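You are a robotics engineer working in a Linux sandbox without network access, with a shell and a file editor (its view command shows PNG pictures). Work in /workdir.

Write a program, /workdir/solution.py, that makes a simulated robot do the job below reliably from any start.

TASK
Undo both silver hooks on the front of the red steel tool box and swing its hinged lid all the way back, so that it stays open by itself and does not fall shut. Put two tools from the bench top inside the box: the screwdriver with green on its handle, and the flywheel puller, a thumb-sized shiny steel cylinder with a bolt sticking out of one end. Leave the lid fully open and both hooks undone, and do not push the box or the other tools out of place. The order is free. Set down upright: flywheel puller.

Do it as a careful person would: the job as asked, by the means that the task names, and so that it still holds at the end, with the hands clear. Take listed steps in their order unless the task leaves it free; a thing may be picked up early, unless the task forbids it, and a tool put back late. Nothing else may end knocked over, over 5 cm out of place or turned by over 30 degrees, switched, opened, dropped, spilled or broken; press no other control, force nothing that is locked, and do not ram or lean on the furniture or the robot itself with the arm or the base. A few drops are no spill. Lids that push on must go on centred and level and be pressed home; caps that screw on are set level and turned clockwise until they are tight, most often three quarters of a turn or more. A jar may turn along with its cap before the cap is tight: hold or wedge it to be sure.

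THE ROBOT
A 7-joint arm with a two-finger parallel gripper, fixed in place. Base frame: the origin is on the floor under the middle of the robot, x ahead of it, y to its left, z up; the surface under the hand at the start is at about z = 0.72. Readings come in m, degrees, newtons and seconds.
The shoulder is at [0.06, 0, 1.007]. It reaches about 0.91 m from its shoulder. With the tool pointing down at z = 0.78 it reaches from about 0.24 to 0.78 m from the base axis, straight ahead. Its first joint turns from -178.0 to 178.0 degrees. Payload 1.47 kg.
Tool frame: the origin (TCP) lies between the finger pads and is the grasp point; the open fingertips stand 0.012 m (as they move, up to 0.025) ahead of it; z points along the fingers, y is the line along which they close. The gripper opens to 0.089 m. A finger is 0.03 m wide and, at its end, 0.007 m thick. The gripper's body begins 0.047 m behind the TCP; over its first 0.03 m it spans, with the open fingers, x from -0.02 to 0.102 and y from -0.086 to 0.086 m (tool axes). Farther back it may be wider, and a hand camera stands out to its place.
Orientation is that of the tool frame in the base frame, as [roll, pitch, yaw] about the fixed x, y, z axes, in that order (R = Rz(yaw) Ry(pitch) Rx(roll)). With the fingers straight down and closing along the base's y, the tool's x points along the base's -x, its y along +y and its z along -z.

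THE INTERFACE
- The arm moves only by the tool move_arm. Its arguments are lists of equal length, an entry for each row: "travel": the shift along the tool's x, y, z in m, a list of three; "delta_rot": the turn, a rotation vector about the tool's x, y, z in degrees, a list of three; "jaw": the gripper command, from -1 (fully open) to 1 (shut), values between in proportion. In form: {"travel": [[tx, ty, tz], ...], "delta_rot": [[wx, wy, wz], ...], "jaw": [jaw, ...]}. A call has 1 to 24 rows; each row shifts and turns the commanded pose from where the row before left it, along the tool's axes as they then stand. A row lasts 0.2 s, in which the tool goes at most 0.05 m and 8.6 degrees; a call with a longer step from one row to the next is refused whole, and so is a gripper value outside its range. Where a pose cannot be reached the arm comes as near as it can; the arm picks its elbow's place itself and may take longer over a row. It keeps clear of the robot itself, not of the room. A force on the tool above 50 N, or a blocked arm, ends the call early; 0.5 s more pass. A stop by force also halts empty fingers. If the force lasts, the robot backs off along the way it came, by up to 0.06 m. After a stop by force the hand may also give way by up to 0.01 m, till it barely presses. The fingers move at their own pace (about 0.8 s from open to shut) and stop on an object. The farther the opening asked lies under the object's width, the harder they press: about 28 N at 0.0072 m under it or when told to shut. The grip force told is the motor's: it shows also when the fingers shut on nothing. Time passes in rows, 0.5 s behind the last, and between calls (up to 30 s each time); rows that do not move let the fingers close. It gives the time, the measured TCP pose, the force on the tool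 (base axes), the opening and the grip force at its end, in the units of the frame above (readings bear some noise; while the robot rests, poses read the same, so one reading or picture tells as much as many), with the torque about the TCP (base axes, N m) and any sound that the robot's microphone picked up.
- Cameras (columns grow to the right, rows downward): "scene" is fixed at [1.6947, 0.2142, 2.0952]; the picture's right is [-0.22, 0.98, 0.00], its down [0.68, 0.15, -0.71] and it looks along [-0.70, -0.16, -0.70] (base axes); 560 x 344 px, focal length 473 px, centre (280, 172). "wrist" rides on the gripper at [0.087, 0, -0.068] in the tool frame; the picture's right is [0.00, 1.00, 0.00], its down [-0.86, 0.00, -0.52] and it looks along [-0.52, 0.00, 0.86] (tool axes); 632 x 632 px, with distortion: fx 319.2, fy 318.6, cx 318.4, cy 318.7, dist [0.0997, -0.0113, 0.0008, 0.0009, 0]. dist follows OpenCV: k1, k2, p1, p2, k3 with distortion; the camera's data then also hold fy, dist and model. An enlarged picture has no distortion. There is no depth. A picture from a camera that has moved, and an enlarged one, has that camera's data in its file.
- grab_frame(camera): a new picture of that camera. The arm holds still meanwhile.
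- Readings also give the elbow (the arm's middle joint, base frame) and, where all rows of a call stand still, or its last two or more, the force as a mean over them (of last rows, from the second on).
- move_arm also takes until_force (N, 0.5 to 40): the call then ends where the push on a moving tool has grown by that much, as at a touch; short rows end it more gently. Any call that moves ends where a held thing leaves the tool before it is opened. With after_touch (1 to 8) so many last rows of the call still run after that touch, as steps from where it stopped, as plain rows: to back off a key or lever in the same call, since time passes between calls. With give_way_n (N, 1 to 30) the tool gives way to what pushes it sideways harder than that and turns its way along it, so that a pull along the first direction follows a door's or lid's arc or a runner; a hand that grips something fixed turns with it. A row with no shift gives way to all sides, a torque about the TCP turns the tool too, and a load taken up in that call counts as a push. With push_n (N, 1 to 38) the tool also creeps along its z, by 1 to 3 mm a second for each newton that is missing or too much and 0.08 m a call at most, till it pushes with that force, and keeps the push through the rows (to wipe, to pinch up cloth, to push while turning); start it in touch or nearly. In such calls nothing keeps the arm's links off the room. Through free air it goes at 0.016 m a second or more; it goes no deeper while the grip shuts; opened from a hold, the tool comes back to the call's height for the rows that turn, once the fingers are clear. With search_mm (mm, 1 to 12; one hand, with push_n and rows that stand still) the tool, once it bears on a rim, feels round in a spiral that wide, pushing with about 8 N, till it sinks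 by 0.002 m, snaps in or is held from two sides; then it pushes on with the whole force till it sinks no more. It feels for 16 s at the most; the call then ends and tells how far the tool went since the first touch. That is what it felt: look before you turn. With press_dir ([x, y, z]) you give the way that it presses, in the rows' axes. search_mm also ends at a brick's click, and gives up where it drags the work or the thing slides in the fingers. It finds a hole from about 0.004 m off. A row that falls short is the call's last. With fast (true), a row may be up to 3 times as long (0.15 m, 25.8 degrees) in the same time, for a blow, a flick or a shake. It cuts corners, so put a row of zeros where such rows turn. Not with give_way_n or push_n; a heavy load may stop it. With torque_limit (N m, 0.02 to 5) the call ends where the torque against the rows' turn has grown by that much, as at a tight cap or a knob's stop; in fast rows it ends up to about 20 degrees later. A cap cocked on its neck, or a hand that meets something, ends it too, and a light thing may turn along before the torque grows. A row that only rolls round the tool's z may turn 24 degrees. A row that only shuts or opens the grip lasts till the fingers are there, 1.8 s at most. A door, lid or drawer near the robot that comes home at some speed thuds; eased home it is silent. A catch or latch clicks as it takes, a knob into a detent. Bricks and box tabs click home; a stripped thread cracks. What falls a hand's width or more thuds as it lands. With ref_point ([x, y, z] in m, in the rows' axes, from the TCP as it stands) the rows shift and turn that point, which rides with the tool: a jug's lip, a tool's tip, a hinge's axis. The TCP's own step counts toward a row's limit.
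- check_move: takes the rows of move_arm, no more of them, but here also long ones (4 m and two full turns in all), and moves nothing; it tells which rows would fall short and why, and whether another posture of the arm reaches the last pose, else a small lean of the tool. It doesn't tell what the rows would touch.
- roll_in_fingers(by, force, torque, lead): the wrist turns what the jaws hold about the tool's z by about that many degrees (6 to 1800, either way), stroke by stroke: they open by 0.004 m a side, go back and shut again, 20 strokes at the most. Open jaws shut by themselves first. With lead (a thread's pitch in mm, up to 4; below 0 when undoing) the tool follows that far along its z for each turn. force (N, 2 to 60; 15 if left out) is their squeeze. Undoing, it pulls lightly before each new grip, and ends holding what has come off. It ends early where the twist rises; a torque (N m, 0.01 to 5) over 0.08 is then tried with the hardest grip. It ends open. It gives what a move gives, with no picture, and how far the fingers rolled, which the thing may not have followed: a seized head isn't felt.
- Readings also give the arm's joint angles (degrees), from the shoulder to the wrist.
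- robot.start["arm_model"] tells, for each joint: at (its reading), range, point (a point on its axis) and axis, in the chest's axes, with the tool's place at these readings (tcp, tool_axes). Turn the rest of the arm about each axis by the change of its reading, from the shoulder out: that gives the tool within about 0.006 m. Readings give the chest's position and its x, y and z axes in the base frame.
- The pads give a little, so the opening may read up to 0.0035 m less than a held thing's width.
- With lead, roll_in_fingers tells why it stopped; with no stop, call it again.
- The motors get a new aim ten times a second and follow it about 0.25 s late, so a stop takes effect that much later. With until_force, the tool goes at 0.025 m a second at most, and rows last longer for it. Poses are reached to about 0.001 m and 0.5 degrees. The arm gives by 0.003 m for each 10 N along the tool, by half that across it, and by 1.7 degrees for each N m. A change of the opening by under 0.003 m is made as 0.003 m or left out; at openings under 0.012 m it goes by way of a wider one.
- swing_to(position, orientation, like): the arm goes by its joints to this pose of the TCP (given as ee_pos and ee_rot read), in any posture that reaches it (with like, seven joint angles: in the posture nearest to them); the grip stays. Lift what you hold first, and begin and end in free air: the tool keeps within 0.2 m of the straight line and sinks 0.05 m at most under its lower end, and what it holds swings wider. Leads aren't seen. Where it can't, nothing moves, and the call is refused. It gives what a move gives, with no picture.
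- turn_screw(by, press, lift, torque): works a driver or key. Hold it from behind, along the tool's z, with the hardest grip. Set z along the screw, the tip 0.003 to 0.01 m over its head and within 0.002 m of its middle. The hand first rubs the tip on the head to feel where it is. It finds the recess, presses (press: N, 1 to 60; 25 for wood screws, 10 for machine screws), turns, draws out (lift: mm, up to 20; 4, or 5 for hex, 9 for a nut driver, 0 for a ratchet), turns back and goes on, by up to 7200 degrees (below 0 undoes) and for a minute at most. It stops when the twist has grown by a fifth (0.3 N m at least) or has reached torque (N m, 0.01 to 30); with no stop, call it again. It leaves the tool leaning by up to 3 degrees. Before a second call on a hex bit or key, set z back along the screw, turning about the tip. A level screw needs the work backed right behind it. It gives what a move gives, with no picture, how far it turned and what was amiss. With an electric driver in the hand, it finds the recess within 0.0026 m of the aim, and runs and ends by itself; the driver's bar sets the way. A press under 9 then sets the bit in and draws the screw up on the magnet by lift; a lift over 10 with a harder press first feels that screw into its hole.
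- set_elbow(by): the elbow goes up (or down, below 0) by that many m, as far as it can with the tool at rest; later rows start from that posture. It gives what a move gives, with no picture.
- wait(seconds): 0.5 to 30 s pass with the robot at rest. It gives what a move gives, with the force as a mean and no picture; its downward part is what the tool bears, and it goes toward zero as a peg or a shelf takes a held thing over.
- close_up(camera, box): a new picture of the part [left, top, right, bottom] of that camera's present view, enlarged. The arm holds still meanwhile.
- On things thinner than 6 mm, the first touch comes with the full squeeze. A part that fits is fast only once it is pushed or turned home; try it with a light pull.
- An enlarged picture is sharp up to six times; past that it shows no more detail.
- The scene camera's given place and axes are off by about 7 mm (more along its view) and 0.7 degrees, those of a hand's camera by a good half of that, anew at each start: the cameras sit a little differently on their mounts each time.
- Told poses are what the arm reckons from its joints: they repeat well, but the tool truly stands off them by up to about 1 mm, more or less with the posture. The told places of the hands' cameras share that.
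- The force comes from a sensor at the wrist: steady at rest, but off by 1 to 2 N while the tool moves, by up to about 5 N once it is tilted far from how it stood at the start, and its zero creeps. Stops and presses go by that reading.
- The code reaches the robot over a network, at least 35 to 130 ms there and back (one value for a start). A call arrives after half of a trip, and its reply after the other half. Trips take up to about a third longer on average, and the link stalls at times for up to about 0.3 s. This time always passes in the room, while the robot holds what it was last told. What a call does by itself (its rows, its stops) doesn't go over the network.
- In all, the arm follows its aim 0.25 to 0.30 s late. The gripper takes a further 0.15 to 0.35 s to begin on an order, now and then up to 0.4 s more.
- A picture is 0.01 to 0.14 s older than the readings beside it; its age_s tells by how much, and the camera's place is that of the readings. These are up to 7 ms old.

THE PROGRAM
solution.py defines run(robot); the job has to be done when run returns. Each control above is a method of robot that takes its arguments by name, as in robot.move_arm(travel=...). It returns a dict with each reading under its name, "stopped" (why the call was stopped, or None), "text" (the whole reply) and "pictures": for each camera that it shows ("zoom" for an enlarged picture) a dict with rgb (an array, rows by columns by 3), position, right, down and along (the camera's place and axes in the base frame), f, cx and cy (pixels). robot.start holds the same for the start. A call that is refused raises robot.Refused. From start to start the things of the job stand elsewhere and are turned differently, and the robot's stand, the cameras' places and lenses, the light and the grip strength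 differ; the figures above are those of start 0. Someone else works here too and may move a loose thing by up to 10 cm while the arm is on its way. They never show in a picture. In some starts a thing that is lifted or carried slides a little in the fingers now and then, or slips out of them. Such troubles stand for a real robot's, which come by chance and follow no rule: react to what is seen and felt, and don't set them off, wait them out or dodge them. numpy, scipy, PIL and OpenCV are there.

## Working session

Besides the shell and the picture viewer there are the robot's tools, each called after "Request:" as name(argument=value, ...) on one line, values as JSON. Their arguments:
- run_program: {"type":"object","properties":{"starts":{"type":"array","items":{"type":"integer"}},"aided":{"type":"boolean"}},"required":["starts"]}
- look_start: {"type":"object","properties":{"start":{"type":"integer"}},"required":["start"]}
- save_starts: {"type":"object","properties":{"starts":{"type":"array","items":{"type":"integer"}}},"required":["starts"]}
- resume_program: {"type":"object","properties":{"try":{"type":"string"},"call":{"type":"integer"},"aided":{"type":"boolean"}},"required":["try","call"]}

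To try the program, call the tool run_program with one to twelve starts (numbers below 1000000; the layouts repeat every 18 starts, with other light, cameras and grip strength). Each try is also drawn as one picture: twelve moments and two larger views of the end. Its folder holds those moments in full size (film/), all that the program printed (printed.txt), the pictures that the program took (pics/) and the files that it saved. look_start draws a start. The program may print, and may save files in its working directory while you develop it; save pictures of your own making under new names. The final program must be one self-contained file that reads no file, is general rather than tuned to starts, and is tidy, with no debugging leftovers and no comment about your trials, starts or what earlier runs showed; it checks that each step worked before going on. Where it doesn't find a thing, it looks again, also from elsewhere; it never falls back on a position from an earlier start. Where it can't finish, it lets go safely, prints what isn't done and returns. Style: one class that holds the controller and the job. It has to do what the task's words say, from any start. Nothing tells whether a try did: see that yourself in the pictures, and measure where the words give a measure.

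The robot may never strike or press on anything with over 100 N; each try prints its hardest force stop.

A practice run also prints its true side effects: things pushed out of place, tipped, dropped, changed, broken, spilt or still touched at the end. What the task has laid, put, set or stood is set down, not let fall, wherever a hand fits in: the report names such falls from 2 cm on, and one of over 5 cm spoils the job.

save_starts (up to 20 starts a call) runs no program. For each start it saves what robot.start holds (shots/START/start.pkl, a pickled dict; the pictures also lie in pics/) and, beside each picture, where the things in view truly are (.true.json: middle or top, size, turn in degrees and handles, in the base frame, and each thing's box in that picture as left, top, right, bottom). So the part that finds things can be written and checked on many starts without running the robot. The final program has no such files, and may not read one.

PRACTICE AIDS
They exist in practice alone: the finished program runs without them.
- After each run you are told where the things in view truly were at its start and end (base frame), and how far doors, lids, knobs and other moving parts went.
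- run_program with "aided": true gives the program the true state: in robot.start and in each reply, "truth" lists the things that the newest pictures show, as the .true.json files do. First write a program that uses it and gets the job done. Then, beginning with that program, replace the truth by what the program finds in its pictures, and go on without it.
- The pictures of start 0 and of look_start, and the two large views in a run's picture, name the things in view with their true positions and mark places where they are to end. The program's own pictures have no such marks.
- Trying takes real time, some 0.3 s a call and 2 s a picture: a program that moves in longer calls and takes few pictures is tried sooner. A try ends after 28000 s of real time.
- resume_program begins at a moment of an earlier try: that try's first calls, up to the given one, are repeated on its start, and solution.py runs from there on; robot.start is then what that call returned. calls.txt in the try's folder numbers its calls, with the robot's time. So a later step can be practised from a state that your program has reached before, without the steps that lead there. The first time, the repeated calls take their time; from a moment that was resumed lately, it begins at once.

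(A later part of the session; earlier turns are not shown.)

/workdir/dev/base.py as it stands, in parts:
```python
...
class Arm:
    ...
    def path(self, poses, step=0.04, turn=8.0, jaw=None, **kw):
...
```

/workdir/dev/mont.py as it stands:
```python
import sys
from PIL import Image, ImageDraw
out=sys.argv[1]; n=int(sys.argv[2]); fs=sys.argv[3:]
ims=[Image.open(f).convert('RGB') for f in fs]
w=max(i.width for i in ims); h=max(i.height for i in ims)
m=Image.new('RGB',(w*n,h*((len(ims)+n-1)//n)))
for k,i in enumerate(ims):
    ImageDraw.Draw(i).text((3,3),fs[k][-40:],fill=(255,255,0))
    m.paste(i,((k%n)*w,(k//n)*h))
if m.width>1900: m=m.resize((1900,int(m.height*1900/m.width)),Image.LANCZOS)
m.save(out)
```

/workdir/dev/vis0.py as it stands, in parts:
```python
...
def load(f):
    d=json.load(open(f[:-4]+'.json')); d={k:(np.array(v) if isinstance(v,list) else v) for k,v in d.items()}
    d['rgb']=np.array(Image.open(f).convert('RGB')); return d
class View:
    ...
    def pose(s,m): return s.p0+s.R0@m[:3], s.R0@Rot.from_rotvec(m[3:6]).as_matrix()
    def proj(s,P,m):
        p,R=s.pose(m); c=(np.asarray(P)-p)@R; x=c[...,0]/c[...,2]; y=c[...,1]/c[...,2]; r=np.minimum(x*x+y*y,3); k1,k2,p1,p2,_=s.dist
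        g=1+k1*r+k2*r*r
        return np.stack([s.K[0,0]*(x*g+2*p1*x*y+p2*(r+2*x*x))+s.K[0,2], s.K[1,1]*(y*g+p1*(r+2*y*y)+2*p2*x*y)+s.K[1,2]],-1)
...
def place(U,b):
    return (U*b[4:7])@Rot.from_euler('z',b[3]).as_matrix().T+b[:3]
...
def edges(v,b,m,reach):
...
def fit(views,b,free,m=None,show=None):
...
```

View /tmp/m.png

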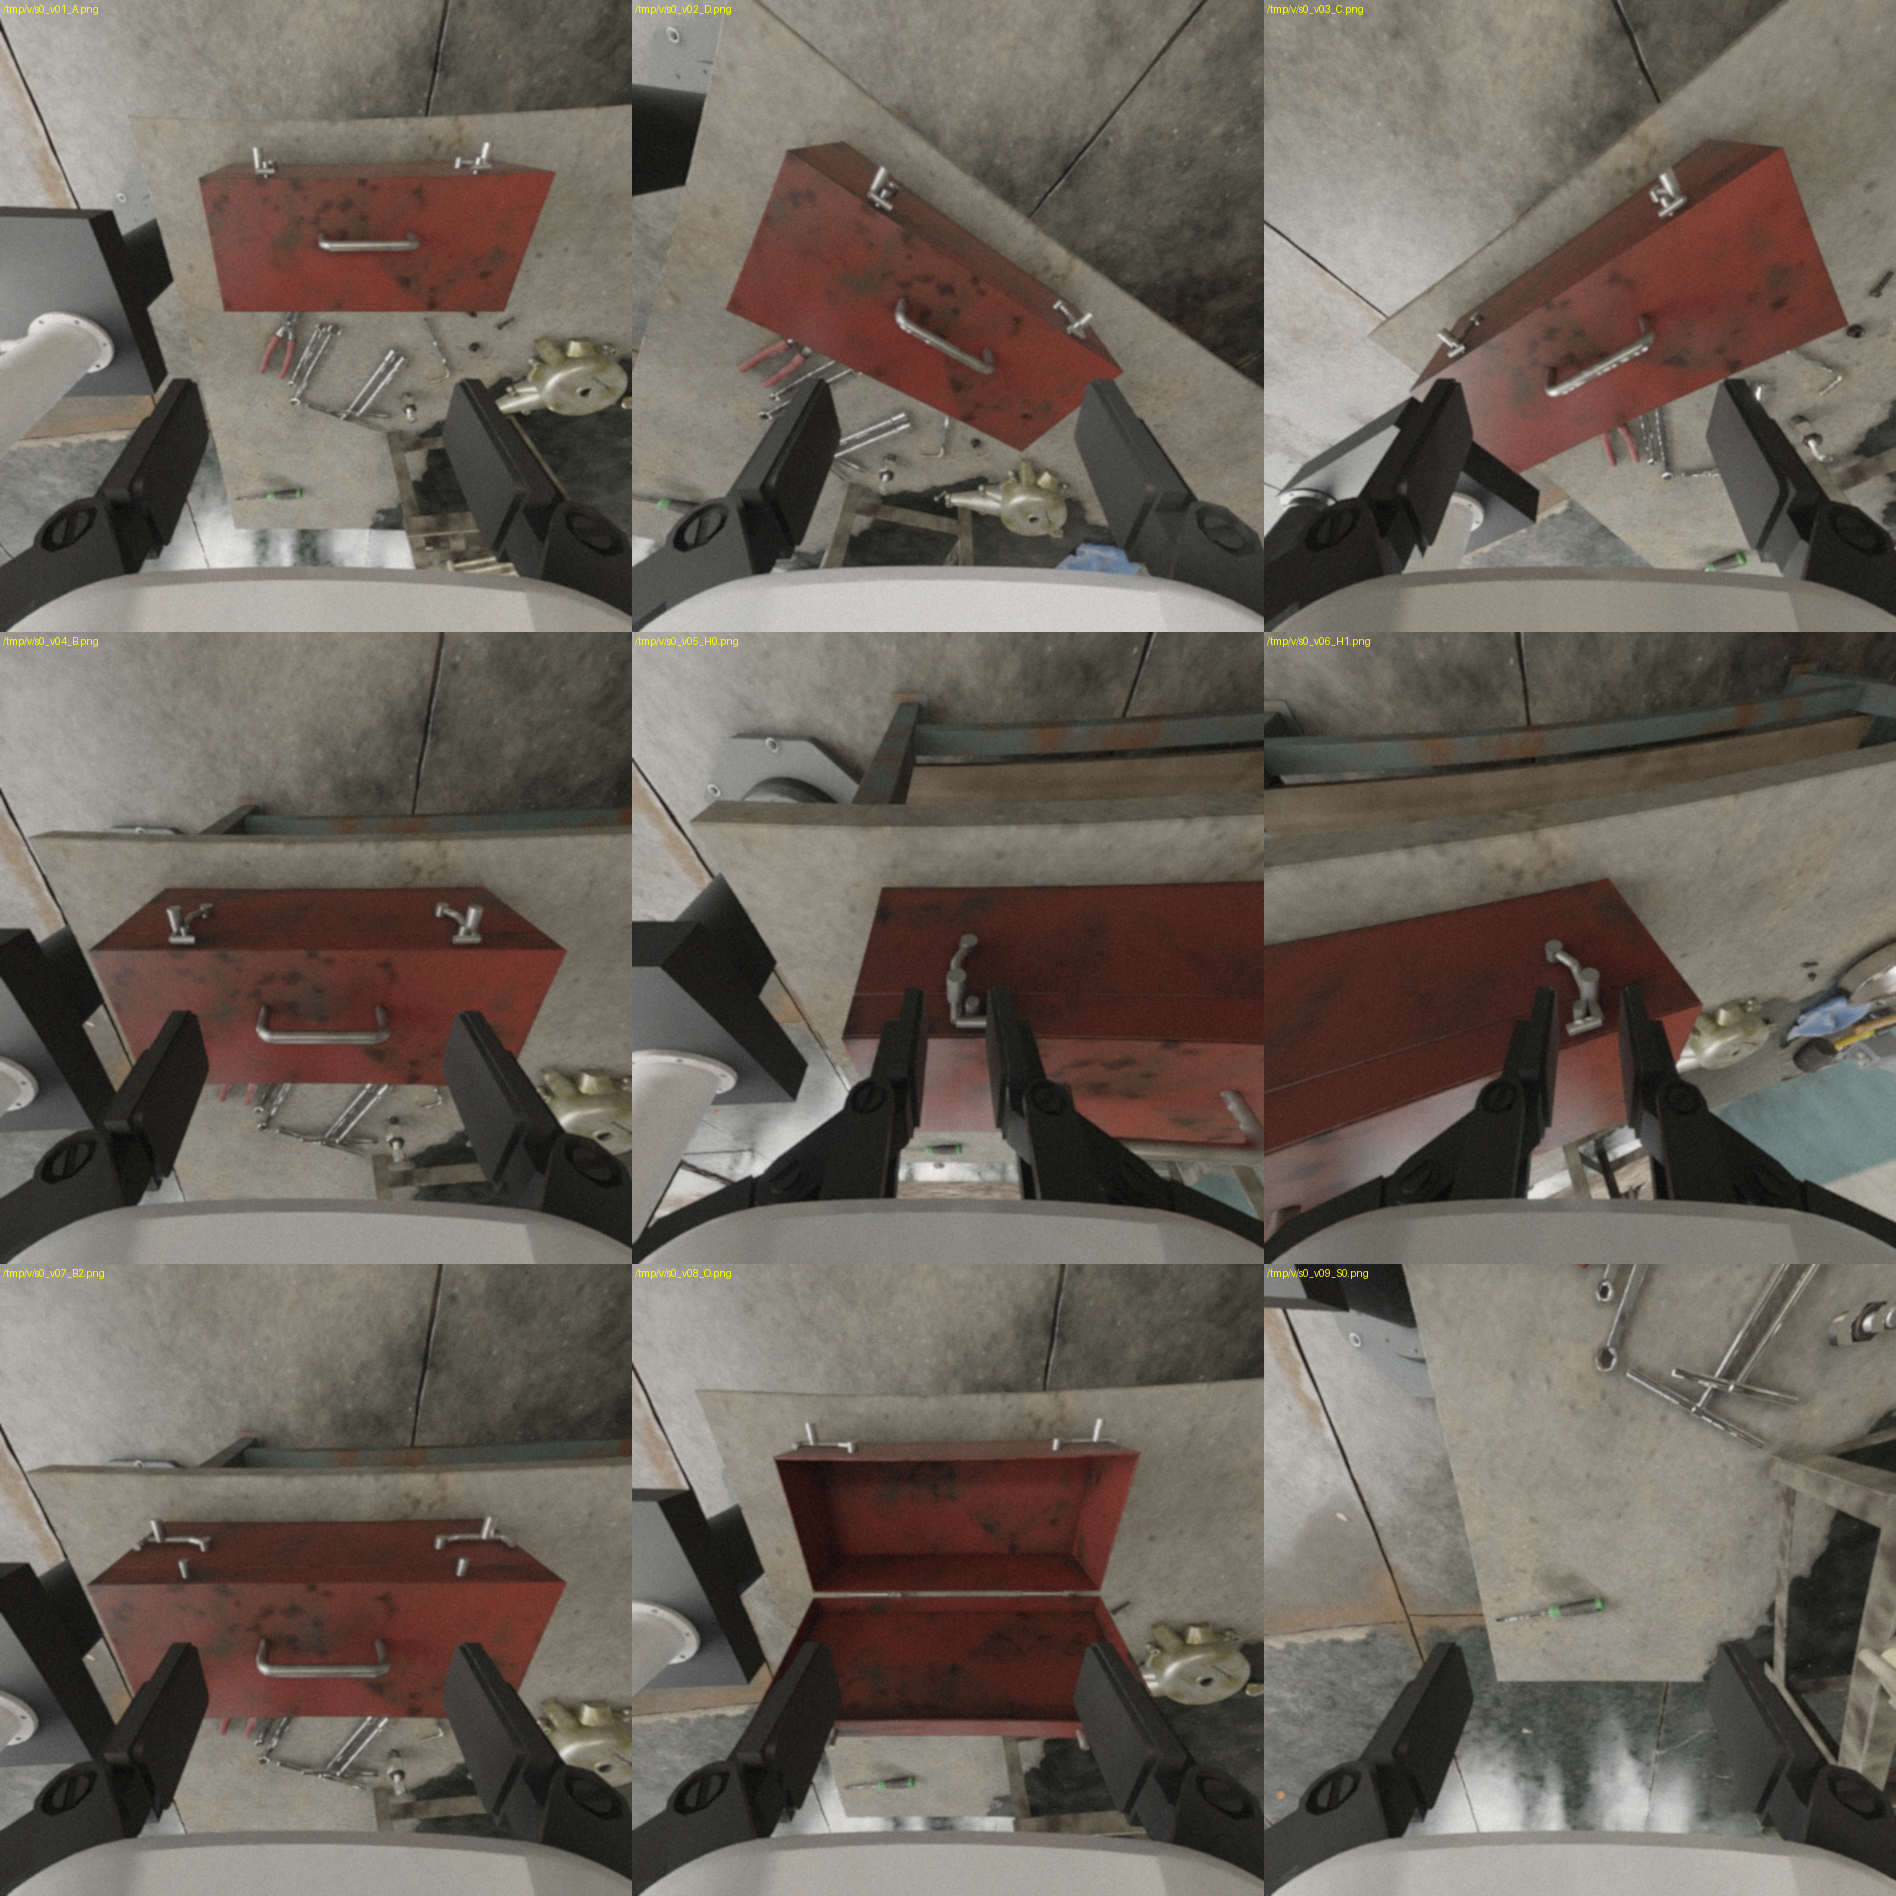

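```bash
cd /workdir; python3 dev/mont.py /tmp/m.png 3 /tmp/v/s0_v1[0-2]*.png /tmp/v/s0_v1[89]*.png /tmp/v/s0_v2[0-2]*.png /tmp/v/s0_v28*.png; python3 - <<'E'
import pickle
d=pickle.load(open('runs/007_start0/v18_P0.pkl','rb'))
for t in d['truth']: print(t)
print({k:v for k,v in d['pic'].items() if k!='rgb'})
E
```

```text
{'name': 'left tool box hook', 'centre': [0.698, 0.3, 0.788], 'moves': 'turns', 'axis': [0.0, 1.0, 0.0], 'pivot': [0.66, 0.296, 0.794], 'now': 90.0, 'shut_open': [0.0, 90.0]}
{'name': 'right tool box hook', 'centre': [0.401, 0.3, 0.788], 'moves': 'turns', 'axis': [0.0, -1.0, 0.0], 'pivot': [0.44, 0.296, 0.794], 'now': 90.0, 'shut_open': [0.0, 90.0]}
{'name': 'tool box lid', 'centre': [0.55, 0.086, 0.909], 'handles': [[0.55, 0.048, 0.92]], 'moves': 'turns', 'axis': [1.0, 0.0, 0.0], 'pivot': [0.55, 0.127, 0.829], 'now': 100.0, 'shut_open': [0.0, 100.0]}
{'name': 'flywheel puller', 'centre': [0.675, -0.155, 0.74], 'size': [0.031, 0.027, 0.041], 'yaw': 180.0, 'tilt': 0, 'foot_top_z': [0.72, 0.761]}
{'name': 'flat screwdriver', 'centre': [0.571, 0.211, 0.734], 'size': [0.184, 0.024, 0.022], 'yaw': 0.0, 'tilt': 0, 'foot_top_z': [0.723, 0.745], 'handles': [[0.519, 0.211, 0.733]]}
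{'name': 'oil plug bolt', 'centre': [0.809, -0.306, 1.036], 'size': [0.02, 0.02, 0.022], 'yaw': 180.0, 'tilt': 0, 'foot_top_z': [1.025, 1.047]}
{'name': 'puller bolt', 'centre': [0.675, -0.155, 0.779], 'handles': [[0.675, -0.155, 0.78]], 'moves': 'turns', 'axis': [0.0, 0.0, -1.0], 'pivot': [0.675, -0.155, 0.778], 'now': 0.0, 'shut_open': [0.0, 1440.0]}
{'name': 'puller spindle', 'centre': [0.675, -0.155, 0.756], 'moves': 'slides', 'axis': [0.0, 0.0, -1.0], 'now': 0.0, 'shut_open': [0.0, 0.006]}
{'name': 'short t-spanner', 'centre': [0.614, -0.132, 0.73], 'size': [0.144, 0.192, 0.015], 'yaw': 153.0, 'tilt': 6, 'foot_top_z': [0.713, 0.747]}
{'name': 'long t-spanner', 'centre': [0.592, -0.125, 0.727], 'size': [0.183, 0.214, 0.018], 'yaw': 155.0, 'tilt': 1, 'foot_top_z': [0.716, 0.738]}
{'name': 'chain sprocket', 'centre': [0.767, -0.41, 1.05], 'size': [0.061, 0.058, 0.008], 'yaw': 180.0, 'tilt': 0, 'foot_top_z': [1.046, 1.054]}
{'name': 'long ring spanner', 'centre': [0.482, -0.077, 0.724], 'size': [0.224, 0.026, 0.008], 'yaw': 66.0, 'tilt': 0, 'foot_top_z': [0.72, 0.728]}
{'name': 'small ring spanner', 'centre': [0.467, -0.049, 0.724], 'size': [0.167, 0.018, 0.008], 'yaw': 67.0, 'tilt': 0, 'foot_top_z': [0.72, 0.728]}
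{'name': 'pliers', 'centre': [0.432, -0.017, 0.728], 'size': [0.173, 0.04, 0.016], 'yaw': 70.0, 'tilt': 1, 'foot_top_z': [0.718, 0.737], 'handles': [[0.411, -0.052, 0.727]]}
{'name': 'bent holding rod', 'centre': [0.706, -0.039, 0.723], 'size': [0.154, 0.046, 0.01], 'yaw': 118.0, 'tilt': 0, 'foot_top_z': [0.719, 0.728]}
{'name': 'flywheel', 'centre': [0.906, -0.334, 1.071], 'size': [0.112, 0.109, 0.048], 'yaw': 180.0, 'tilt': 0, 'foot_top_z': [1.047, 1.095]}
{'position': array([ 0.508 , -0.0442,  1.1492]), 'right': array([0.8672, 0.4981, 0.0027]), 'down': array([ 0.4254, -0.7434,  0.5162]), 'along': array([ 0.2591, -0.4466, -0.8564]), 'f': 319.2, 'cx': 318.4, 'cy': 318.7, 'fy': 318.6, 'dist': array([ 0.0997, -0.0113,  0.0008,  0.0009,  0.    ]), 'model': 'radial', 'age_s': 0.042}
```

View /tmp/m.png

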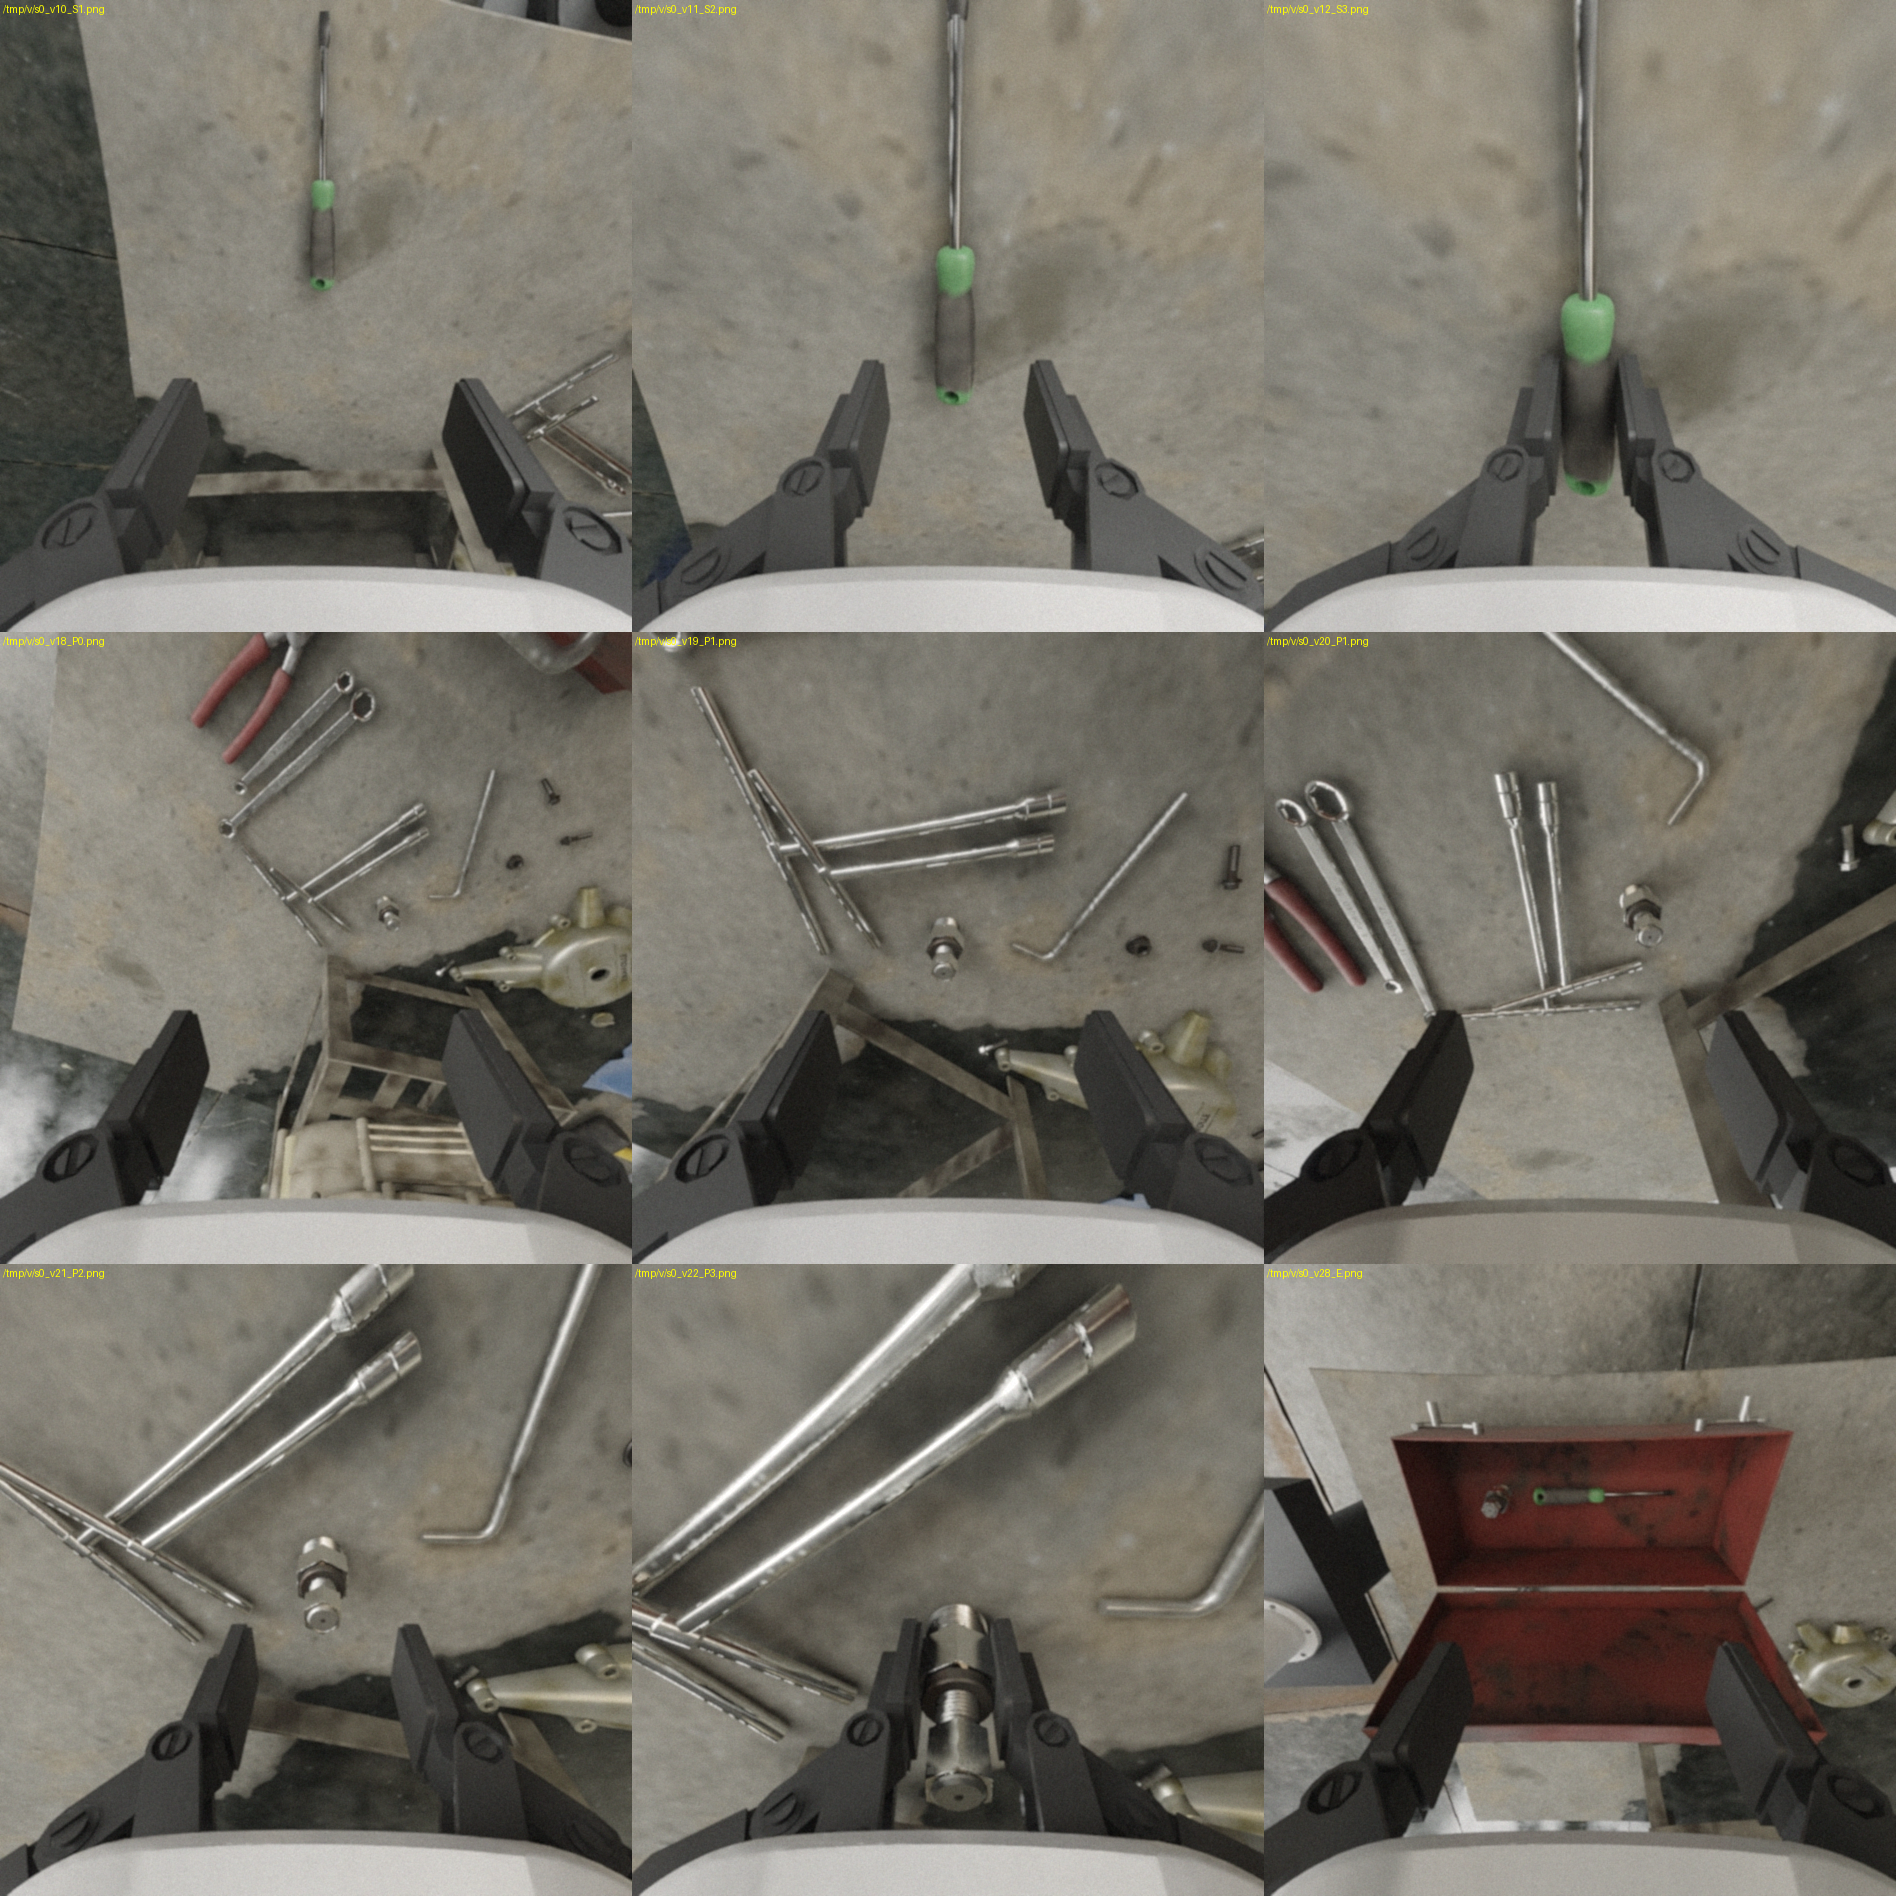

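```bash
cd /workdir; cat > dev/t4.py <<'E'
import sys,pickle,glob
sys.path.insert(0,'dev')
from vis0 import *
for s in (0,1,2,3,5,7,8,9,10,11,12,13):
    D=[pickle.load(open(f,'rb')) for f in sorted(glob.glob(f'runs/007_start{s}/v0[1-4]*.pkl'))]
    B=np.array([t for t in D[0]['truth'] if t['name']=='tool box lid'][0]['pivot'])-[0,-0.083,0.109]
    V=[View(d['pic']) for d in D]
    b,m=fit(V,np.r_[B,0,.18,.08,.139],[0,1,2,3])
    print('   ',s,((b[:3]-B)*1e3).round(1), D[0]['pic']['f'],D[0]['pic']['dist'])
E
python3 dev/t4.py
```

```text
n 435 med 0.34 mount mm [ 2.7369 -3.8735 -1.6026] deg [-0.2222 -1.1336  0.4003] box [ 0.5516  0.2082  0.7126 -0.0094  0.18    0.08    0.139 ]
    0 [ 1.6 -1.8 -7.4] 319.2 [ 0.0997 -0.0113  0.0008  0.0009  0.    ]
n 492 med 0.24 mount mm [ 1.874  -2.5765 -2.2856] deg [ 0.2387  0.0283 -0.0789] box [ 0.551   0.1591  0.7153 -0.0054  0.18    0.08    0.139 ]
    1 [ 1.  -0.9 -4.7] 319.2 [ 0.0997 -0.0113  0.0008  0.0009  0.    ]
n 532 med 0.18 mount mm [-1.8521 -0.6063 -0.696 ] deg [ 0.019  -0.4305  0.083 ] box [ 0.5508  0.1071  0.7187 -0.0047  0.18    0.08    0.139 ]
    2 [ 0.8 -2.9 -1.3] 319.2 [ 0.0997 -0.0113  0.0008  0.0009  0.    ]
n 507 med 0.15 mount mm [ 3.2464 -0.1348 -0.5451] deg [ 0.3136 -0.0035  0.3717] box [ 0.5501  0.1606  0.7206 -0.0048  0.18    0.08    0.139 ]
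    3 [0.1 0.6 0.6] 319.2 [ 0.0997 -0.0113  0.0008  0.0009  0.    ]
n 479 med 0.23 mount mm [ 5.5963 -3.1786 -1.7417] deg [-0.442  -0.0006  0.0649] box [ 0.5497  0.208   0.7173 -0.0069  0.18    0.08    0.139 ]
    5 [-0.3 -2.  -2.7] 319.2 [ 0.0997 -0.0113  0.0008  0.0009  0.    ]
n 523 med 0.19 mount mm [ 1.2327 -0.0195 -1.4491] deg [-0.3358  0.3736  0.2495] box [ 0.5508  0.1577  0.7229 -0.0006  0.18    0.08    0.139 ]
    7 [ 0.8 -2.3  2.9] 319.2 [ 0.0997 -0.0113  0.0008  0.0009  0.    ]
n 536 med 0.15 mount mm [-4.2703 -0.3406  0.1673] deg [-0.2052  0.1072 -0.0149] box [0.5508 0.1087 0.7176 0.0037 0.18   0.08   0.139 ]
    8 [ 0.8 -1.3 -2.4] 319.2 [ 0.0997 -0.0113  0.0008  0.0009  0.    ]
n 540 med 0.18 mount mm [2.4195 0.6888 0.6195] deg [ 0.1442 -0.1939 -0.3318] box [ 0.5503  0.1088  0.7198 -0.0014  0.18    0.08    0.139 ]
    9 [ 0.3 -1.2 -0.2] 319.2 [ 0.0997 -0.0113  0.0008  0.0009  0.    ]
n 533 med 0.2 mount mm [-2.2668 -3.9483 -0.6384] deg [0.0062 0.0155 0.0331] box [ 0.5499  0.1583  0.7143 -0.0028  0.18    0.08    0.139 ]
    10 [-0.1 -1.7 -5.7] 319.2 [ 0.0997 -0.0113  0.0008  0.0009  0.    ]
n 526 med 0.25 mount mm [-2.06   -1.5625 -0.2854] deg [-0.6452 -0.1564  0.3024] box [ 0.5505  0.1574  0.7165 -0.0047  0.18    0.08    0.139 ]
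    11 [ 0.5 -2.6 -3.5] 319.2 [ 0.0997 -0.0113  0.0008  0.0009  0.    ]
n 547 med 0.2 mount mm [2.5931 1.121  0.8513] deg [-0.5202  0.202  -0.0344] box [0.6003 0.1092 0.7197 0.0003 0.18   0.08   0.139 ]
    12 [ 0.3 -0.8 -0.3] 319.2 [ 0.0997 -0.0113  0.0008  0.0009  0.    ]
n 532 med 0.27 mount mm [ 2.3829 -1.0041 -1.0309] deg [-0.169  0.166 -0.051] box [ 0.5497  0.1584  0.7124 -0.0033  0.18    0.08    0.139 ]
    13 [-0.3 -1.6 -7.6] 319.2 [ 0.0997 -0.0113  0.0008  0.0009  0.    ]
```

```bash
cd /workdir; cat > dev/t5.py <<'E'
import sys,pickle,glob
sys.path.insert(0,'dev')
from vis0 import *
import io,contextlib
for mode in ('ratio','lin','lingamma'):
  for free in ([0,1,2,3],[0,1,3],[0,1,2,3,4,5,6]):
    E=[]
    for s in (0,1,2,3,5,7,8,9,10,11,12,13):
        D=[pickle.load(open(f,'rb')) for f in sorted(glob.glob(f'runs/007_start{s}/v0[1-4]*.pkl'))]
        B=np.array([t for t in D[0]['truth'] if t['name']=='tool box lid'][0]['pivot'])-[0,-0.083,0.109]
        V=[View(d['pic']) for d in D]
        for v in V:
            f=v.rgb.astype(np.float32)
            if mode=='lingamma': f=(f/255)**2.2*255*2
            f=cv2.GaussianBlur(f,(0,0),.7)
            if mode!='ratio': v.red=(f[...,0]-f[...,1])/200
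        with contextlib.redirect_stdout(io.StringIO()): b,m=fit(V,np.r_[B,0,.18,.08,.139],free)
        E.append((b-np.r_[B,0,.18,.08,.139])*1e3)
    print(mode,free,'\n',np.mean(E,0).round(1),'\n',np.std(E,0).round(1))
E
python3 dev/t5.py
```

```text
ratio [0, 1, 2, 3] 
 [ 0.4 -1.5 -2.7 -3.3  0.   0.   0. ] 
 [0.6 0.9 3.1 3.3 0.  0.  0. ]
ratio [0, 1, 3] 
 [ 0.5 -1.5  0.  -3.3  0.   0.   0. ] 
 [0.6 0.9 0.  3.3 0.  0.  0. ]
ratio [0, 1, 2, 3, 4, 5, 6] 
 [ 0.6 -0.2  0.1  2.4 -0.9 -0.9 -0.7] 
 [0.6 0.9 2.8 2.9 0.2 0.1 0.5]
lin [0, 1, 2, 3] 
 [ 0.3 -1.3 -2.3 -5.   0.   0.   0. ] 
 [0.6 0.9 3.  3.2 0.  0.  0. ]
lin [0, 1, 3] 
 [ 0.3 -1.3  0.  -4.9  0.   0.   0. ] 
 [0.6 0.9 0.  3.1 0.  0.  0. ]
lin [0, 1, 2, 3, 4, 5, 6] 
 [ 0.5 -0.4 -0.3 -0.3 -0.2 -0.6 -0.8] 
 [0.6 0.8 2.8 2.4 0.2 0.1 0.5]
lingamma [0, 1, 2, 3] 
 [ 0.3 -2.1 -1.8 -5.8  0.   0.   0. ] 
 [ 0.7  1.3  2.8 13.2  0.   0.   0. ]
lingamma [0, 1, 3] 
 [ 0.3 -2.1  0.  -5.8  0.   0.   0. ] 
 [ 0.7  1.3  0.  13.2  0.   0.   0. ]
lingamma [0, 1, 2, 3, 4, 5, 6] 
 [ 0.5 -1.6 -6.6 -4.1  0.8 -1.2  4.7] 
 [ 0.8  1.9 16.1 13.1  0.8  2.2 15. ]
```

```bash
cd /workdir; for s in 0 1 2 3 5 8 11 12 13; do echo == $s; grep -A1 -E "STOP" runs/007_start$s/printed.txt | grep " go " | cut -c1-200; done; tail -50 runs/007_start0/printed.txt | cut -c1-220
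```

```text
== 0
t128 go [0.53  0.21  0.745] err [-0.1  0.2  6.9] [71, 41, -49, 115, 46, 45, -6] [-0.7, 0.0, 0.5] 0.0231 
t179 go [0.435 0.21  0.75 ] err [ 0.6 -0.3 10.7] [-85, -36, 116, 133, 53, 42, -8] [-1.0, 0.2, -0.8] 0.0269 
== 1
t119 go [0.53  0.16  0.745] err [-0.6 -0.3  6.5] [64, 36, -46, 120, 41, 40, -10] [0.3, 0.0, -0.7] 0.0231 
t166 go [0.435 0.16  0.75 ] err [0.7 0.6 9.7] [-98, -23, 125, 140, 37, 32, -4] [-0.5, -0.8, -0.3] 0.0269 
== 2
t120 go [0.53  0.11  0.745] err [-0.1 -0.2  6.5] [56, 33, -43, 124, 37, 38, -13] [-0.2, -0.2, -1.3] 0.0233 
t168 go [0.435 0.11  0.75 ] err [ 1.1  1.7 11.6] [-31, 15, 45, 144, -23, 27, 33] [-0.5, 0.0, -1.4] 0.0269 
== 3
t116 go [0.53  0.16  0.745] err [ 0.1 -0.6  6.1] [64, 37, -46, 120, 41, 40, -10] [-0.6, -0.2, 1.1] 0.023 
t161 go [0.435 0.16  0.75 ] err [-0.   0.1 10.4] [-98, -23, 125, 140, 37, 32, -4] [0.1, 0.0, -1.8] 0.0266 
== 5
t125 go [0.53  0.21  0.745] err [ 0.2 -0.2  6.5] [70, 41, -49, 115, 45, 44, -6] [-0.5, -0.2, 1.8] 0.0232 
t172 go [0.435 0.21  0.75 ] err [ 0.3 -0.4 10.7] [-84, -36, 116, 134, 53, 42, -8] [0.0, 0.1, 0.3] 0.0269 
== 8
t116 go [0.61  0.11  0.745] err [-0.2  0.   6.8] [34, 38, -25, 106, 23, 42, -4] [-0.5, -0.2, 1.1] 0.0227 
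t161 go [0.435 0.11  0.75 ] err [-0.5  1.3 12.1] [-31, 14, 45, 145, -22, 27, 33] [0.1, 0.0, -1.9] 0.0269 
== 11
t119 go [0.61  0.16  0.745] err [ 0.4 -0.1  6.4] [44, 42, -32, 102, 30, 44, -3] [-0.6, -0.5, 2.2] 0.0227 
t168 go [0.435 0.16  0.75 ] err [-0.4 -0.2 10.7] [-99, -23, 125, 140, 37, 32, -4] [-0.1, -0.1, 0.4] 0.0266 
== 12
t119 go [0.58  0.11  0.745] err [ 0.3 -1.   6.1] [39, 34, -28, 113, 25, 39, -5] [-0.1, 0.0, -0.6] 0.0228 
t168 go [0.485 0.11  0.75 ] err [-0.1  1.3 12.9] [-38, 26, 51, 133, -37, 35, 41] [-0.3, -0.1, -1.3] 0.027 
== 13
t120 go [0.53  0.16  0.745] err [-0.4 -0.3  5.9] [64, 36, -46, 120, 41, 40, -10] [-0.4, 0.5, -1.2] 0.0229 
t168 go [0.435 0.16  0.75 ] err [-0.1 -0.5 10.4] [-98, -23, 125, 140, 37, 32, -4] [-1.1, -0.1, 0.3] 0.0268 
0.0231 27.7
t103 go [ 0.397  -0.4942  0.8   ] err [-0.5  0.3  0.2] [-51, 36, -5, 96, 4, 49, 110] [0.0, 0.2, -1.2] 0.0231 
   TRUTH flat screwdriver [ 0.357 -0.503  0.782] -167.0 0 in tool [ 0.0405 -0.0007  0.0182]
t106 go [ 0.397  -0.4942  0.9   ] err [-0.6  1.  -1. ] [-52, 28, -5, 91, 2, 61, 111] [-0.5, 0.5, -1.4] 0.0231 
   TRUTH flat screwdriver [ 0.356 -0.502  0.881] -167.0 0 in tool [ 0.0413 -0.0002  0.0181]
t109 go [ 0.42 -0.28  1.06] err [ 0.6 -1.2  0. ] [-38, -4, 1, 107, 0, 78, 130] [-0.3, 0.1, -0.9] 0.0231 
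   TRUTH flat screwdriver [ 0.38  -0.29   1.042] -167.0 0 in tool [ 0.0415 -0.0001  0.018 ]
t113 go [ 0.42 -0.15  1.06] err [-0.6 -0.7 -1.2] [-29, -17, 5, 119, 2, 78, 66] [-0.1, 0.2, -0.8] 0.0231 
   TRUTH flat screwdriver [ 0.42  -0.192  1.041] -90.0 0 in tool [ 0.0413 -0.0008  0.0177]
t116 go [0.53 0.21 1.06] err [-0.6 -0.3  0.1] [-1, 8, 27, 94, -4, 80, 27] [-0.4, 0.4, -0.8] 0.0231 
   TRUTH flat screwdriver [0.571 0.21  1.042] 1.0 0 in tool [ 0.0415 -0.0003  0.0182]
t118 go [0.53 0.21 0.92] err [-0.4 -0.4 -0.5] [0, 12, 25, 112, -6, 58, 28] [-0.2, 0.2, -0.6] 0.0231 
   TRUTH flat screwdriver [0.57  0.21  0.901] 0.0 0 in tool [ 0.0404 -0.0005  0.0186]
dev 0.07052301770483836 [ 86.  28. -72. 110.  30.  64.   3.]
swing [0.53 0.21 0.92] -> [0.5301 0.2096 0.9199] [-179.8, -0.1, -0.1] [85.1, 26.2, -69.3, 110.2, 27.9, 62.8, 4.4] None
t124 go [0.53 0.21 0.78] err [0.5 0.6 0.5] [73, 39, -53, 115, 43, 48, -5] [0.0, -0.2, -0.8] 0.0231 
   TRUTH flat screwdriver [0.571 0.211 0.762] 0.0 0 in tool [ 0.0405 -0.0004  0.0186]
gap 0.038175128624424334
STOP stopped in row 9: the force on the tool changed by as much as was asked; the commanded pose now lies on the row's line, as far along as the tool got
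t128 go [0.53  0.21  0.745] err [-0.1  0.2  6.9] [71, 41, -49, 115, 46, 45, -6] [-0.7, 0.0, 0.5] 0.0231 
   TRUTH flat screwdriver [0.571 0.211 0.734] 0.0 0 in tool [ 0.0411 -0.0008  0.0179]
t130 go [0.53 0.21 0.87] err [ 0.6  0.3 -0.1] [80, 29, -63, 113, 32, 56, 2] [-0.2, 0.1, -0.2] 0.0357 
t134 go [0.53 0.21 1.08] err [0.  0.2 0.2] [86, 19, -74, 89, 18, 85, 11] [-0.2, 0.1, -0.3] 0.0884 
swing [ 0.55 -0.12  1.08] -> [ 0.5504 -0.1195  1.081 ] [179.9, -0.1, 120.0] [-13.8, 5.2, 0.0, 92.0, 0.1, 82.7, -133.8] None
t141 go [ 0.645 -0.125  0.9  ] err [0.5 1.1 0.2] [-14, 28, 3, 90, -2, 62, -156] [-0.4, 0.4, -0.5] 0.0884 
t145 go [ 0.645 -0.125  0.9  ] err [0.6 0.6 0.1] [-4, 28, -10, 90, 5, 62, -75] [-0.2, 0.1, -0.2] 0.0884 
t149 go [ 0.675 -0.155  0.83 ] err [0.9 0.7 0.5] [-16, 40, 2, 83, -2, 57, -133] [-0.1, 0.2, -0.1] 0.0544 
t154 go [ 0.675 -0.155  0.758] err [0.6 0.  0. ] [-16, 47, 2, 84, -2, 49, -133] [-0.3, 0.3, -0.5] 0.0544 
0.0269 28.1
t158 go [ 0.675 -0.155  0.8  ] err [ 0.3  0.4 -0.3] [-16, 43, 3, 84, -2, 54, -133] [-0.2, 0.5, -2.0] 0.0269 
   TRUTH flywheel puller [ 0.676 -0.155  0.782] 180.0 0 in tool [-0.0007  0.0004  0.0177]
t161 go [ 0.675 -0.155  0.86 ] err [ 0.1  0.3 -0.7] [-16, 38, 3, 81, -2, 61, -133] [-0.3, 0.2, -2.9] 0.0269 
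   TRUTH flywheel puller [ 0.675 -0.155  0.842] 180.0 0 in tool [-0.0002 -0.0002  0.0173]
t164 go [ 0.5  -0.15  1.08] err [ 0.9  0.5 -1.7] [-21, -3, 2, 102, 0, 81, -139] [-0.1, 0.5, -2.2] 0.0269 
   TRUTH flywheel puller [ 0.501 -0.15   1.061] 180.0 0 in tool [-0.0005 -0.0002  0.0173]
t170 go [0.435 0.21  1.08 ] err [ 0.5  0.3 -0.6] [-13, -12, 37, 109, 8, 81, 23] [-0.3, 0.4, -2.1] 0.0269 
   TRUTH flywheel puller [0.435 0.21  1.062] 60.0 0 in tool [-0.0005  0.0003  0.0174]
t172 go [0.435 0.21  0.92 ] err [0.4 0.4 0.1] [-11, -6, 40, 130, 4, 54, 26] [-0.5, 0.3, -1.9] 0.0269 
   TRUTH flywheel puller [0.435 0.211 0.903] 60.0 0 in tool [-0.0004 -0.0005  0.0171]
dev 0.03448654025679529 [-57. -31.  79. 128.  34.  63.   3.]
swing [0.435 0.21  0.92 ] -> [0.4355 0.2098 0.9191] [-179.9, 0.1, 0.2] [-57.8, -31.5, 79.1, 127.9, 35.2, 63.6, 1.9] None
t176 go [0.435 0.21  0.78 ] err [-0.  -0.1 -0.2] [-81, -34, 111, 134, 49, 44, -6] [-0.2, 0.3, -2.2] 0.0269 
   TRUTH flywheel puller [0.434 0.21  0.763] 60.0 0 in tool [-0.001  -0.0001  0.0168]
gap 0.03885566809485415
STOP stopped in row 7: the force on the tool changed by as much as was asked; the commanded pose now lies on the row's line, as far along as the tool got
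t179 go [0.435 0.21  0.75 ] err [ 0.6 -0.3 10.7] [-85, -36, 116, 133, 53, 42, -8] [-1.0, 0.2, -0.8] 0.0269 
   TRUTH flywheel puller [0.435 0.21  0.744] 60.0 0 in tool [-0.0006 -0.0003  0.0167]
t182 go [0.435 0.21  0.87 ] err [-0.8  0.4  0.5] [-64, -29, 89, 132, 37, 55, 2] [-0.2, 0.5, 0.0] 0.0401 
t185 go [0.435 0.21  1.08 ] err [-0.3 -0.  -0.5] [-52, -30, 63, 108, 27, 87, 6] [-0.2, 0.6, -0.6] 0.0884 
t189 go [0.55 0.24 1.08] err [-0.4  1.1  0.3] [-107, -25, 117, 80, 22, 89, -78] [-0.4, 0.0, -0.4] 0.0884 
```

```bash
cd /workdir; cat > dev/t6.py <<'E'
import sys,pickle,glob,itertools,time
sys.path.insert(0,'dev')
from vis0 import *
sift=cv2.SIFT_create(3000,contrastThreshold=0.012)
mask=np.zeros((632,632),np.uint8); mask[:350]=1; mask[:540,225:410]=1
def feats(v):
    v.kp,v.de=sift.detectAndCompute(cv2.cvtColor(v.rgb,cv2.COLOR_RGB2GRAY),mask); v.uv=np.array([k.pt for k in v.kp])-0.25
    n=cv2.undistortPoints(v.uv.reshape(-1,1,2),v.K,v.dist).reshape(-1,2); v.n=np.c_[n,np.ones(len(n))]
def epi(a,b,i,j,m):
    pa,Ra=a.pose(m); pb,Rb=b.pose(m); da=a.n[i]@Ra.T; db=b.n[j]@Rb.T; t=pb-pa
    la=np.cross(t,da)@Rb; lb=np.cross(t,db)@Ra
    return (np.cross(t,da)*db).sum(1)/np.sqrt((la[:,:2]**2).sum(1)+(lb[:,:2]**2).sum(1))*319
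def match(a,b):
    M=[x for x,y in cv2.BFMatcher().knnMatch(a.de,b.de,k=2) if x.distance<.75*y.distance]
    i=np.array([x.queryIdx for x in M],int); j=np.array([x.trainIdx for x in M],int)
    k=abs(epi(a,b,i,j,np.zeros(6)))<6
    return i[k],j[k]
if __name__=='__main__':
  for s in (0,1,2,3,5,8,11,12,13):
    D=[pickle.load(open(f,'rb')) for f in sorted(glob.glob(f'runs/007_start{s}/v*.pkl')) if f.split('_')[-1][:-4] in 'A D C B H0 H1 S0 S1 P0 P1 P2'.split()]
    B=np.array([t for t in D[0]['truth'] if t['name']=='tool box lid'][0]['pivot'])-[0,-0.083,0.109]
    V=[View(d['pic']) for d in D]
    for v in V: feats(v)
    for sub in (V,V[:4],V[:6]):
        P=[(a,b,*match(a,b)) for a,b in itertools.combinations(sub,2)]; P=[p for p in P if len(p[2])>12]
        def res(m): return np.concatenate([epi(*p,m) for p in P]+[m[:3]/.004,m[3:6]/.007])
        r=least_squares(res,np.zeros(6),loss='cauchy',f_scale=.5,x_scale=.01); m=r.x
        print(s,len(P),len(r.fun),np.median(abs(r.fun)).round(2),(m[:3]*1e3).round(1),np.degrees(m[3:]).round(2))
E
python3 dev/t6.py
```

```text
0 17 704 0.36 [-0.6  0.6 -6.6] [ 0.02 -0.6   0.1 ]
0 6 348 0.29 [-0.4 -2.7 -0.7] [ 0.02 -0.57  0.06]
0 9 424 0.31 [-0.   0.7 -6.7] [ 0.01 -0.62  0.13]
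1 29 2113 0.18 [ 1.4  0.7 -6.2] [ 0.32  0.12 -0.2 ]
1 6 1106 0.15 [ 1.1 -3.3 -0.8] [ 0.29  0.19 -0.33]
1 15 1454 0.16 [ 1.3  0.3 -6.2] [ 0.31  0.14 -0.23]
2 29 2167 0.18 [-2.3  0.4 -1.9] [ 0.07 -0.34  0.04]
2 6 1183 0.14 [-2.2 -1.3 -0.7] [ 0.06 -0.39  0.17]
2 15 1558 0.15 [-2.2 -0.4 -2.1] [ 0.03 -0.38  0.13]
3 30 2090 0.2 [2.9 0.4 0.2] [0.4  0.12 0.22]
3 6 1143 0.18 [2.6 0.3 0.4] [0.4  0.12 0.29]
3 15 1500 0.18 [ 2.9 -0.3  0.2] [0.36 0.1  0.3 ]
5 34 2566 0.14 [ 3.9 -1.4 -3.4] [-0.33  0.33 -0.2 ]
5 6 1328 0.11 [ 3.5 -2.4 -0.9] [-0.31  0.35 -0.18]
5 15 1775 0.12 [ 3.8 -1.6 -3.3] [-0.34  0.33 -0.18]
8 27 1941 0.22 [-3.  2. -3.] [-0.14 -0.08  0.19]
8 6 1114 0.19 [-3.9 -1.   0. ] [-0.16  0.04  0.03]
8 15 1433 0.21 [-3.1  1.7 -3.1] [-0.14 -0.09  0.24]
11 27 1684 0.24 [-2.4 -0.1 -2.7] [-0.62 -0.05  0.13]
11 6 933 0.21 [-2.4 -1.2 -0.4] [-0.58 -0.09  0.19]
11 15 1197 0.21 [-2.7 -0.1 -2.6] [-0.61 -0.05  0.14]
12 24 1731 0.22 [2.8 1.4 0.1] [-0.55  0.21 -0.08]
12 6 1001 0.21 [2.1 1.  0.7] [-0.53  0.27 -0.12]
12 14 1349 0.21 [2.3 1.2 0.1] [-0.53  0.23 -0.07]
13 25 1277 0.24 [ 1.8  3.3 -6.7] [-0.11  0.27 -0.09]
13 6 702 0.23 [ 0.5 -0.7 -0.5] [-0.18  0.46 -0.37]
13 13 891 0.24 [ 1.7  2.9 -6.7] [-0.14  0.26 -0.07]
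```

```bash
cd /workdir; cat > dev/t7.py <<'E'
import sys
sys.path.insert(0,'dev')
from t6 import *
def fit2(views,P,b,free,zs):
    m=np.zeros(6); b=np.array(b,float)
    for reach in (16,8,4,3):
        E=[edges(v,b,m,reach) for v in views]
        def res(x):
            bb=b.copy(); bb[free]=x[6:]
            return np.concatenate([((v.proj(place(U,bb),x[:6])-q)*n).sum(1)*W for v,(U,q,n) in zip(views,E)]+[epi(*p,x[:6]) for p in P]+[x[:3]/.004,x[3:6]/.007,[(bb[2]-.72)/zs]])
        r=least_squares(res,np.r_[m,b[free]],loss='soft_l1',f_scale=.5,x_scale=.01); m=r.x[:6]; b[free]=r.x[6:]
    return b,m
S=[]
for s in (0,1,2,3,5,7,8,9,10,11,12,13):
    D=[pickle.load(open(f,'rb')) for f in sorted(glob.glob(f'runs/007_start{s}/v0[1-6]*.pkl'))]
    B=np.array([t for t in D[0]['truth'] if t['name']=='tool box lid'][0]['pivot'])-[0,-0.083,0.109]
    V=[View(d['pic']) for d in D]
    for v in V: 
        feats(v); f=cv2.GaussianBlur(v.rgb.astype(np.float32),(0,0),.7);v.red=(f[...,0]-f[...,1])/200
    S.append((B,V,[(a,b,*match(a,b)) for a,b in itertools.combinations(V,2)]))
W=1
for n,free,zs in ((6,[0,1,2,3,4,5,6],1),(4,[0,1,3,4,5,6],1),(6,[0,1,2,3],1),(4,[0,1,3],1),(6,[0,1,3],1)):
    E=[]
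    for B,V,P in S:
        b0=np.r_[B,0,.1799,.0796,.1386]
        b,m=fit2(V[:4],[p for p in P if len(p[2])>12 and p[1] in V[:n]],b0,free,zs); E.append((b-b0)*1e3)
    print(n,free,'\n',np.mean(E,0).round(1),'\n',np.std(E,0).round(1),'\n',np.abs(E).max(0).round(1))
E
python3 dev/t7.py
```

```text
6 [0, 1, 2, 3, 4, 5, 6] 
 [ 0.4 -0.4  2.  -1.8 -0.1 -0.2 -0.4] 
 [0.6 0.9 0.7 1.4 0.2 0.1 0.5] 
 [1.7 1.8 3.  5.1 0.5 0.5 1.1]
4 [0, 1, 3, 4, 5, 6] 
 [ 0.4 -0.4  0.  -0.1 -0.1 -0.2 -0.4] 
 [0.6 0.9 0.  3.  0.2 0.1 0.6] 
 [1.8 1.9 0.  7.7 0.5 0.5 1.6]
6 [0, 1, 2, 3] 
 [ 0.4 -0.6  1.4 -1.9  0.   0.   0. ] 
 [0.6 0.9 0.7 1.4 0.  0.  0. ] 
 [1.7 2.  2.7 5.3 0.  0.  0. ]
4 [0, 1, 3] 
 [ 0.4 -0.6  0.  -0.9  0.   0.   0. ] 
 [0.6 0.9 0.  3.  0.  0.  0. ] 
 [1.8 2.1 0.  8.3 0.  0.  0. ]
6 [0, 1, 3] 
 [ 0.3 -0.7  0.  -1.8  0.   0.   0. ] 
 [0.6 0.9 0.  1.4 0.  0.  0. ] 
 [1.7 2.1 0.  5.2 0.  0.  0. ]
```

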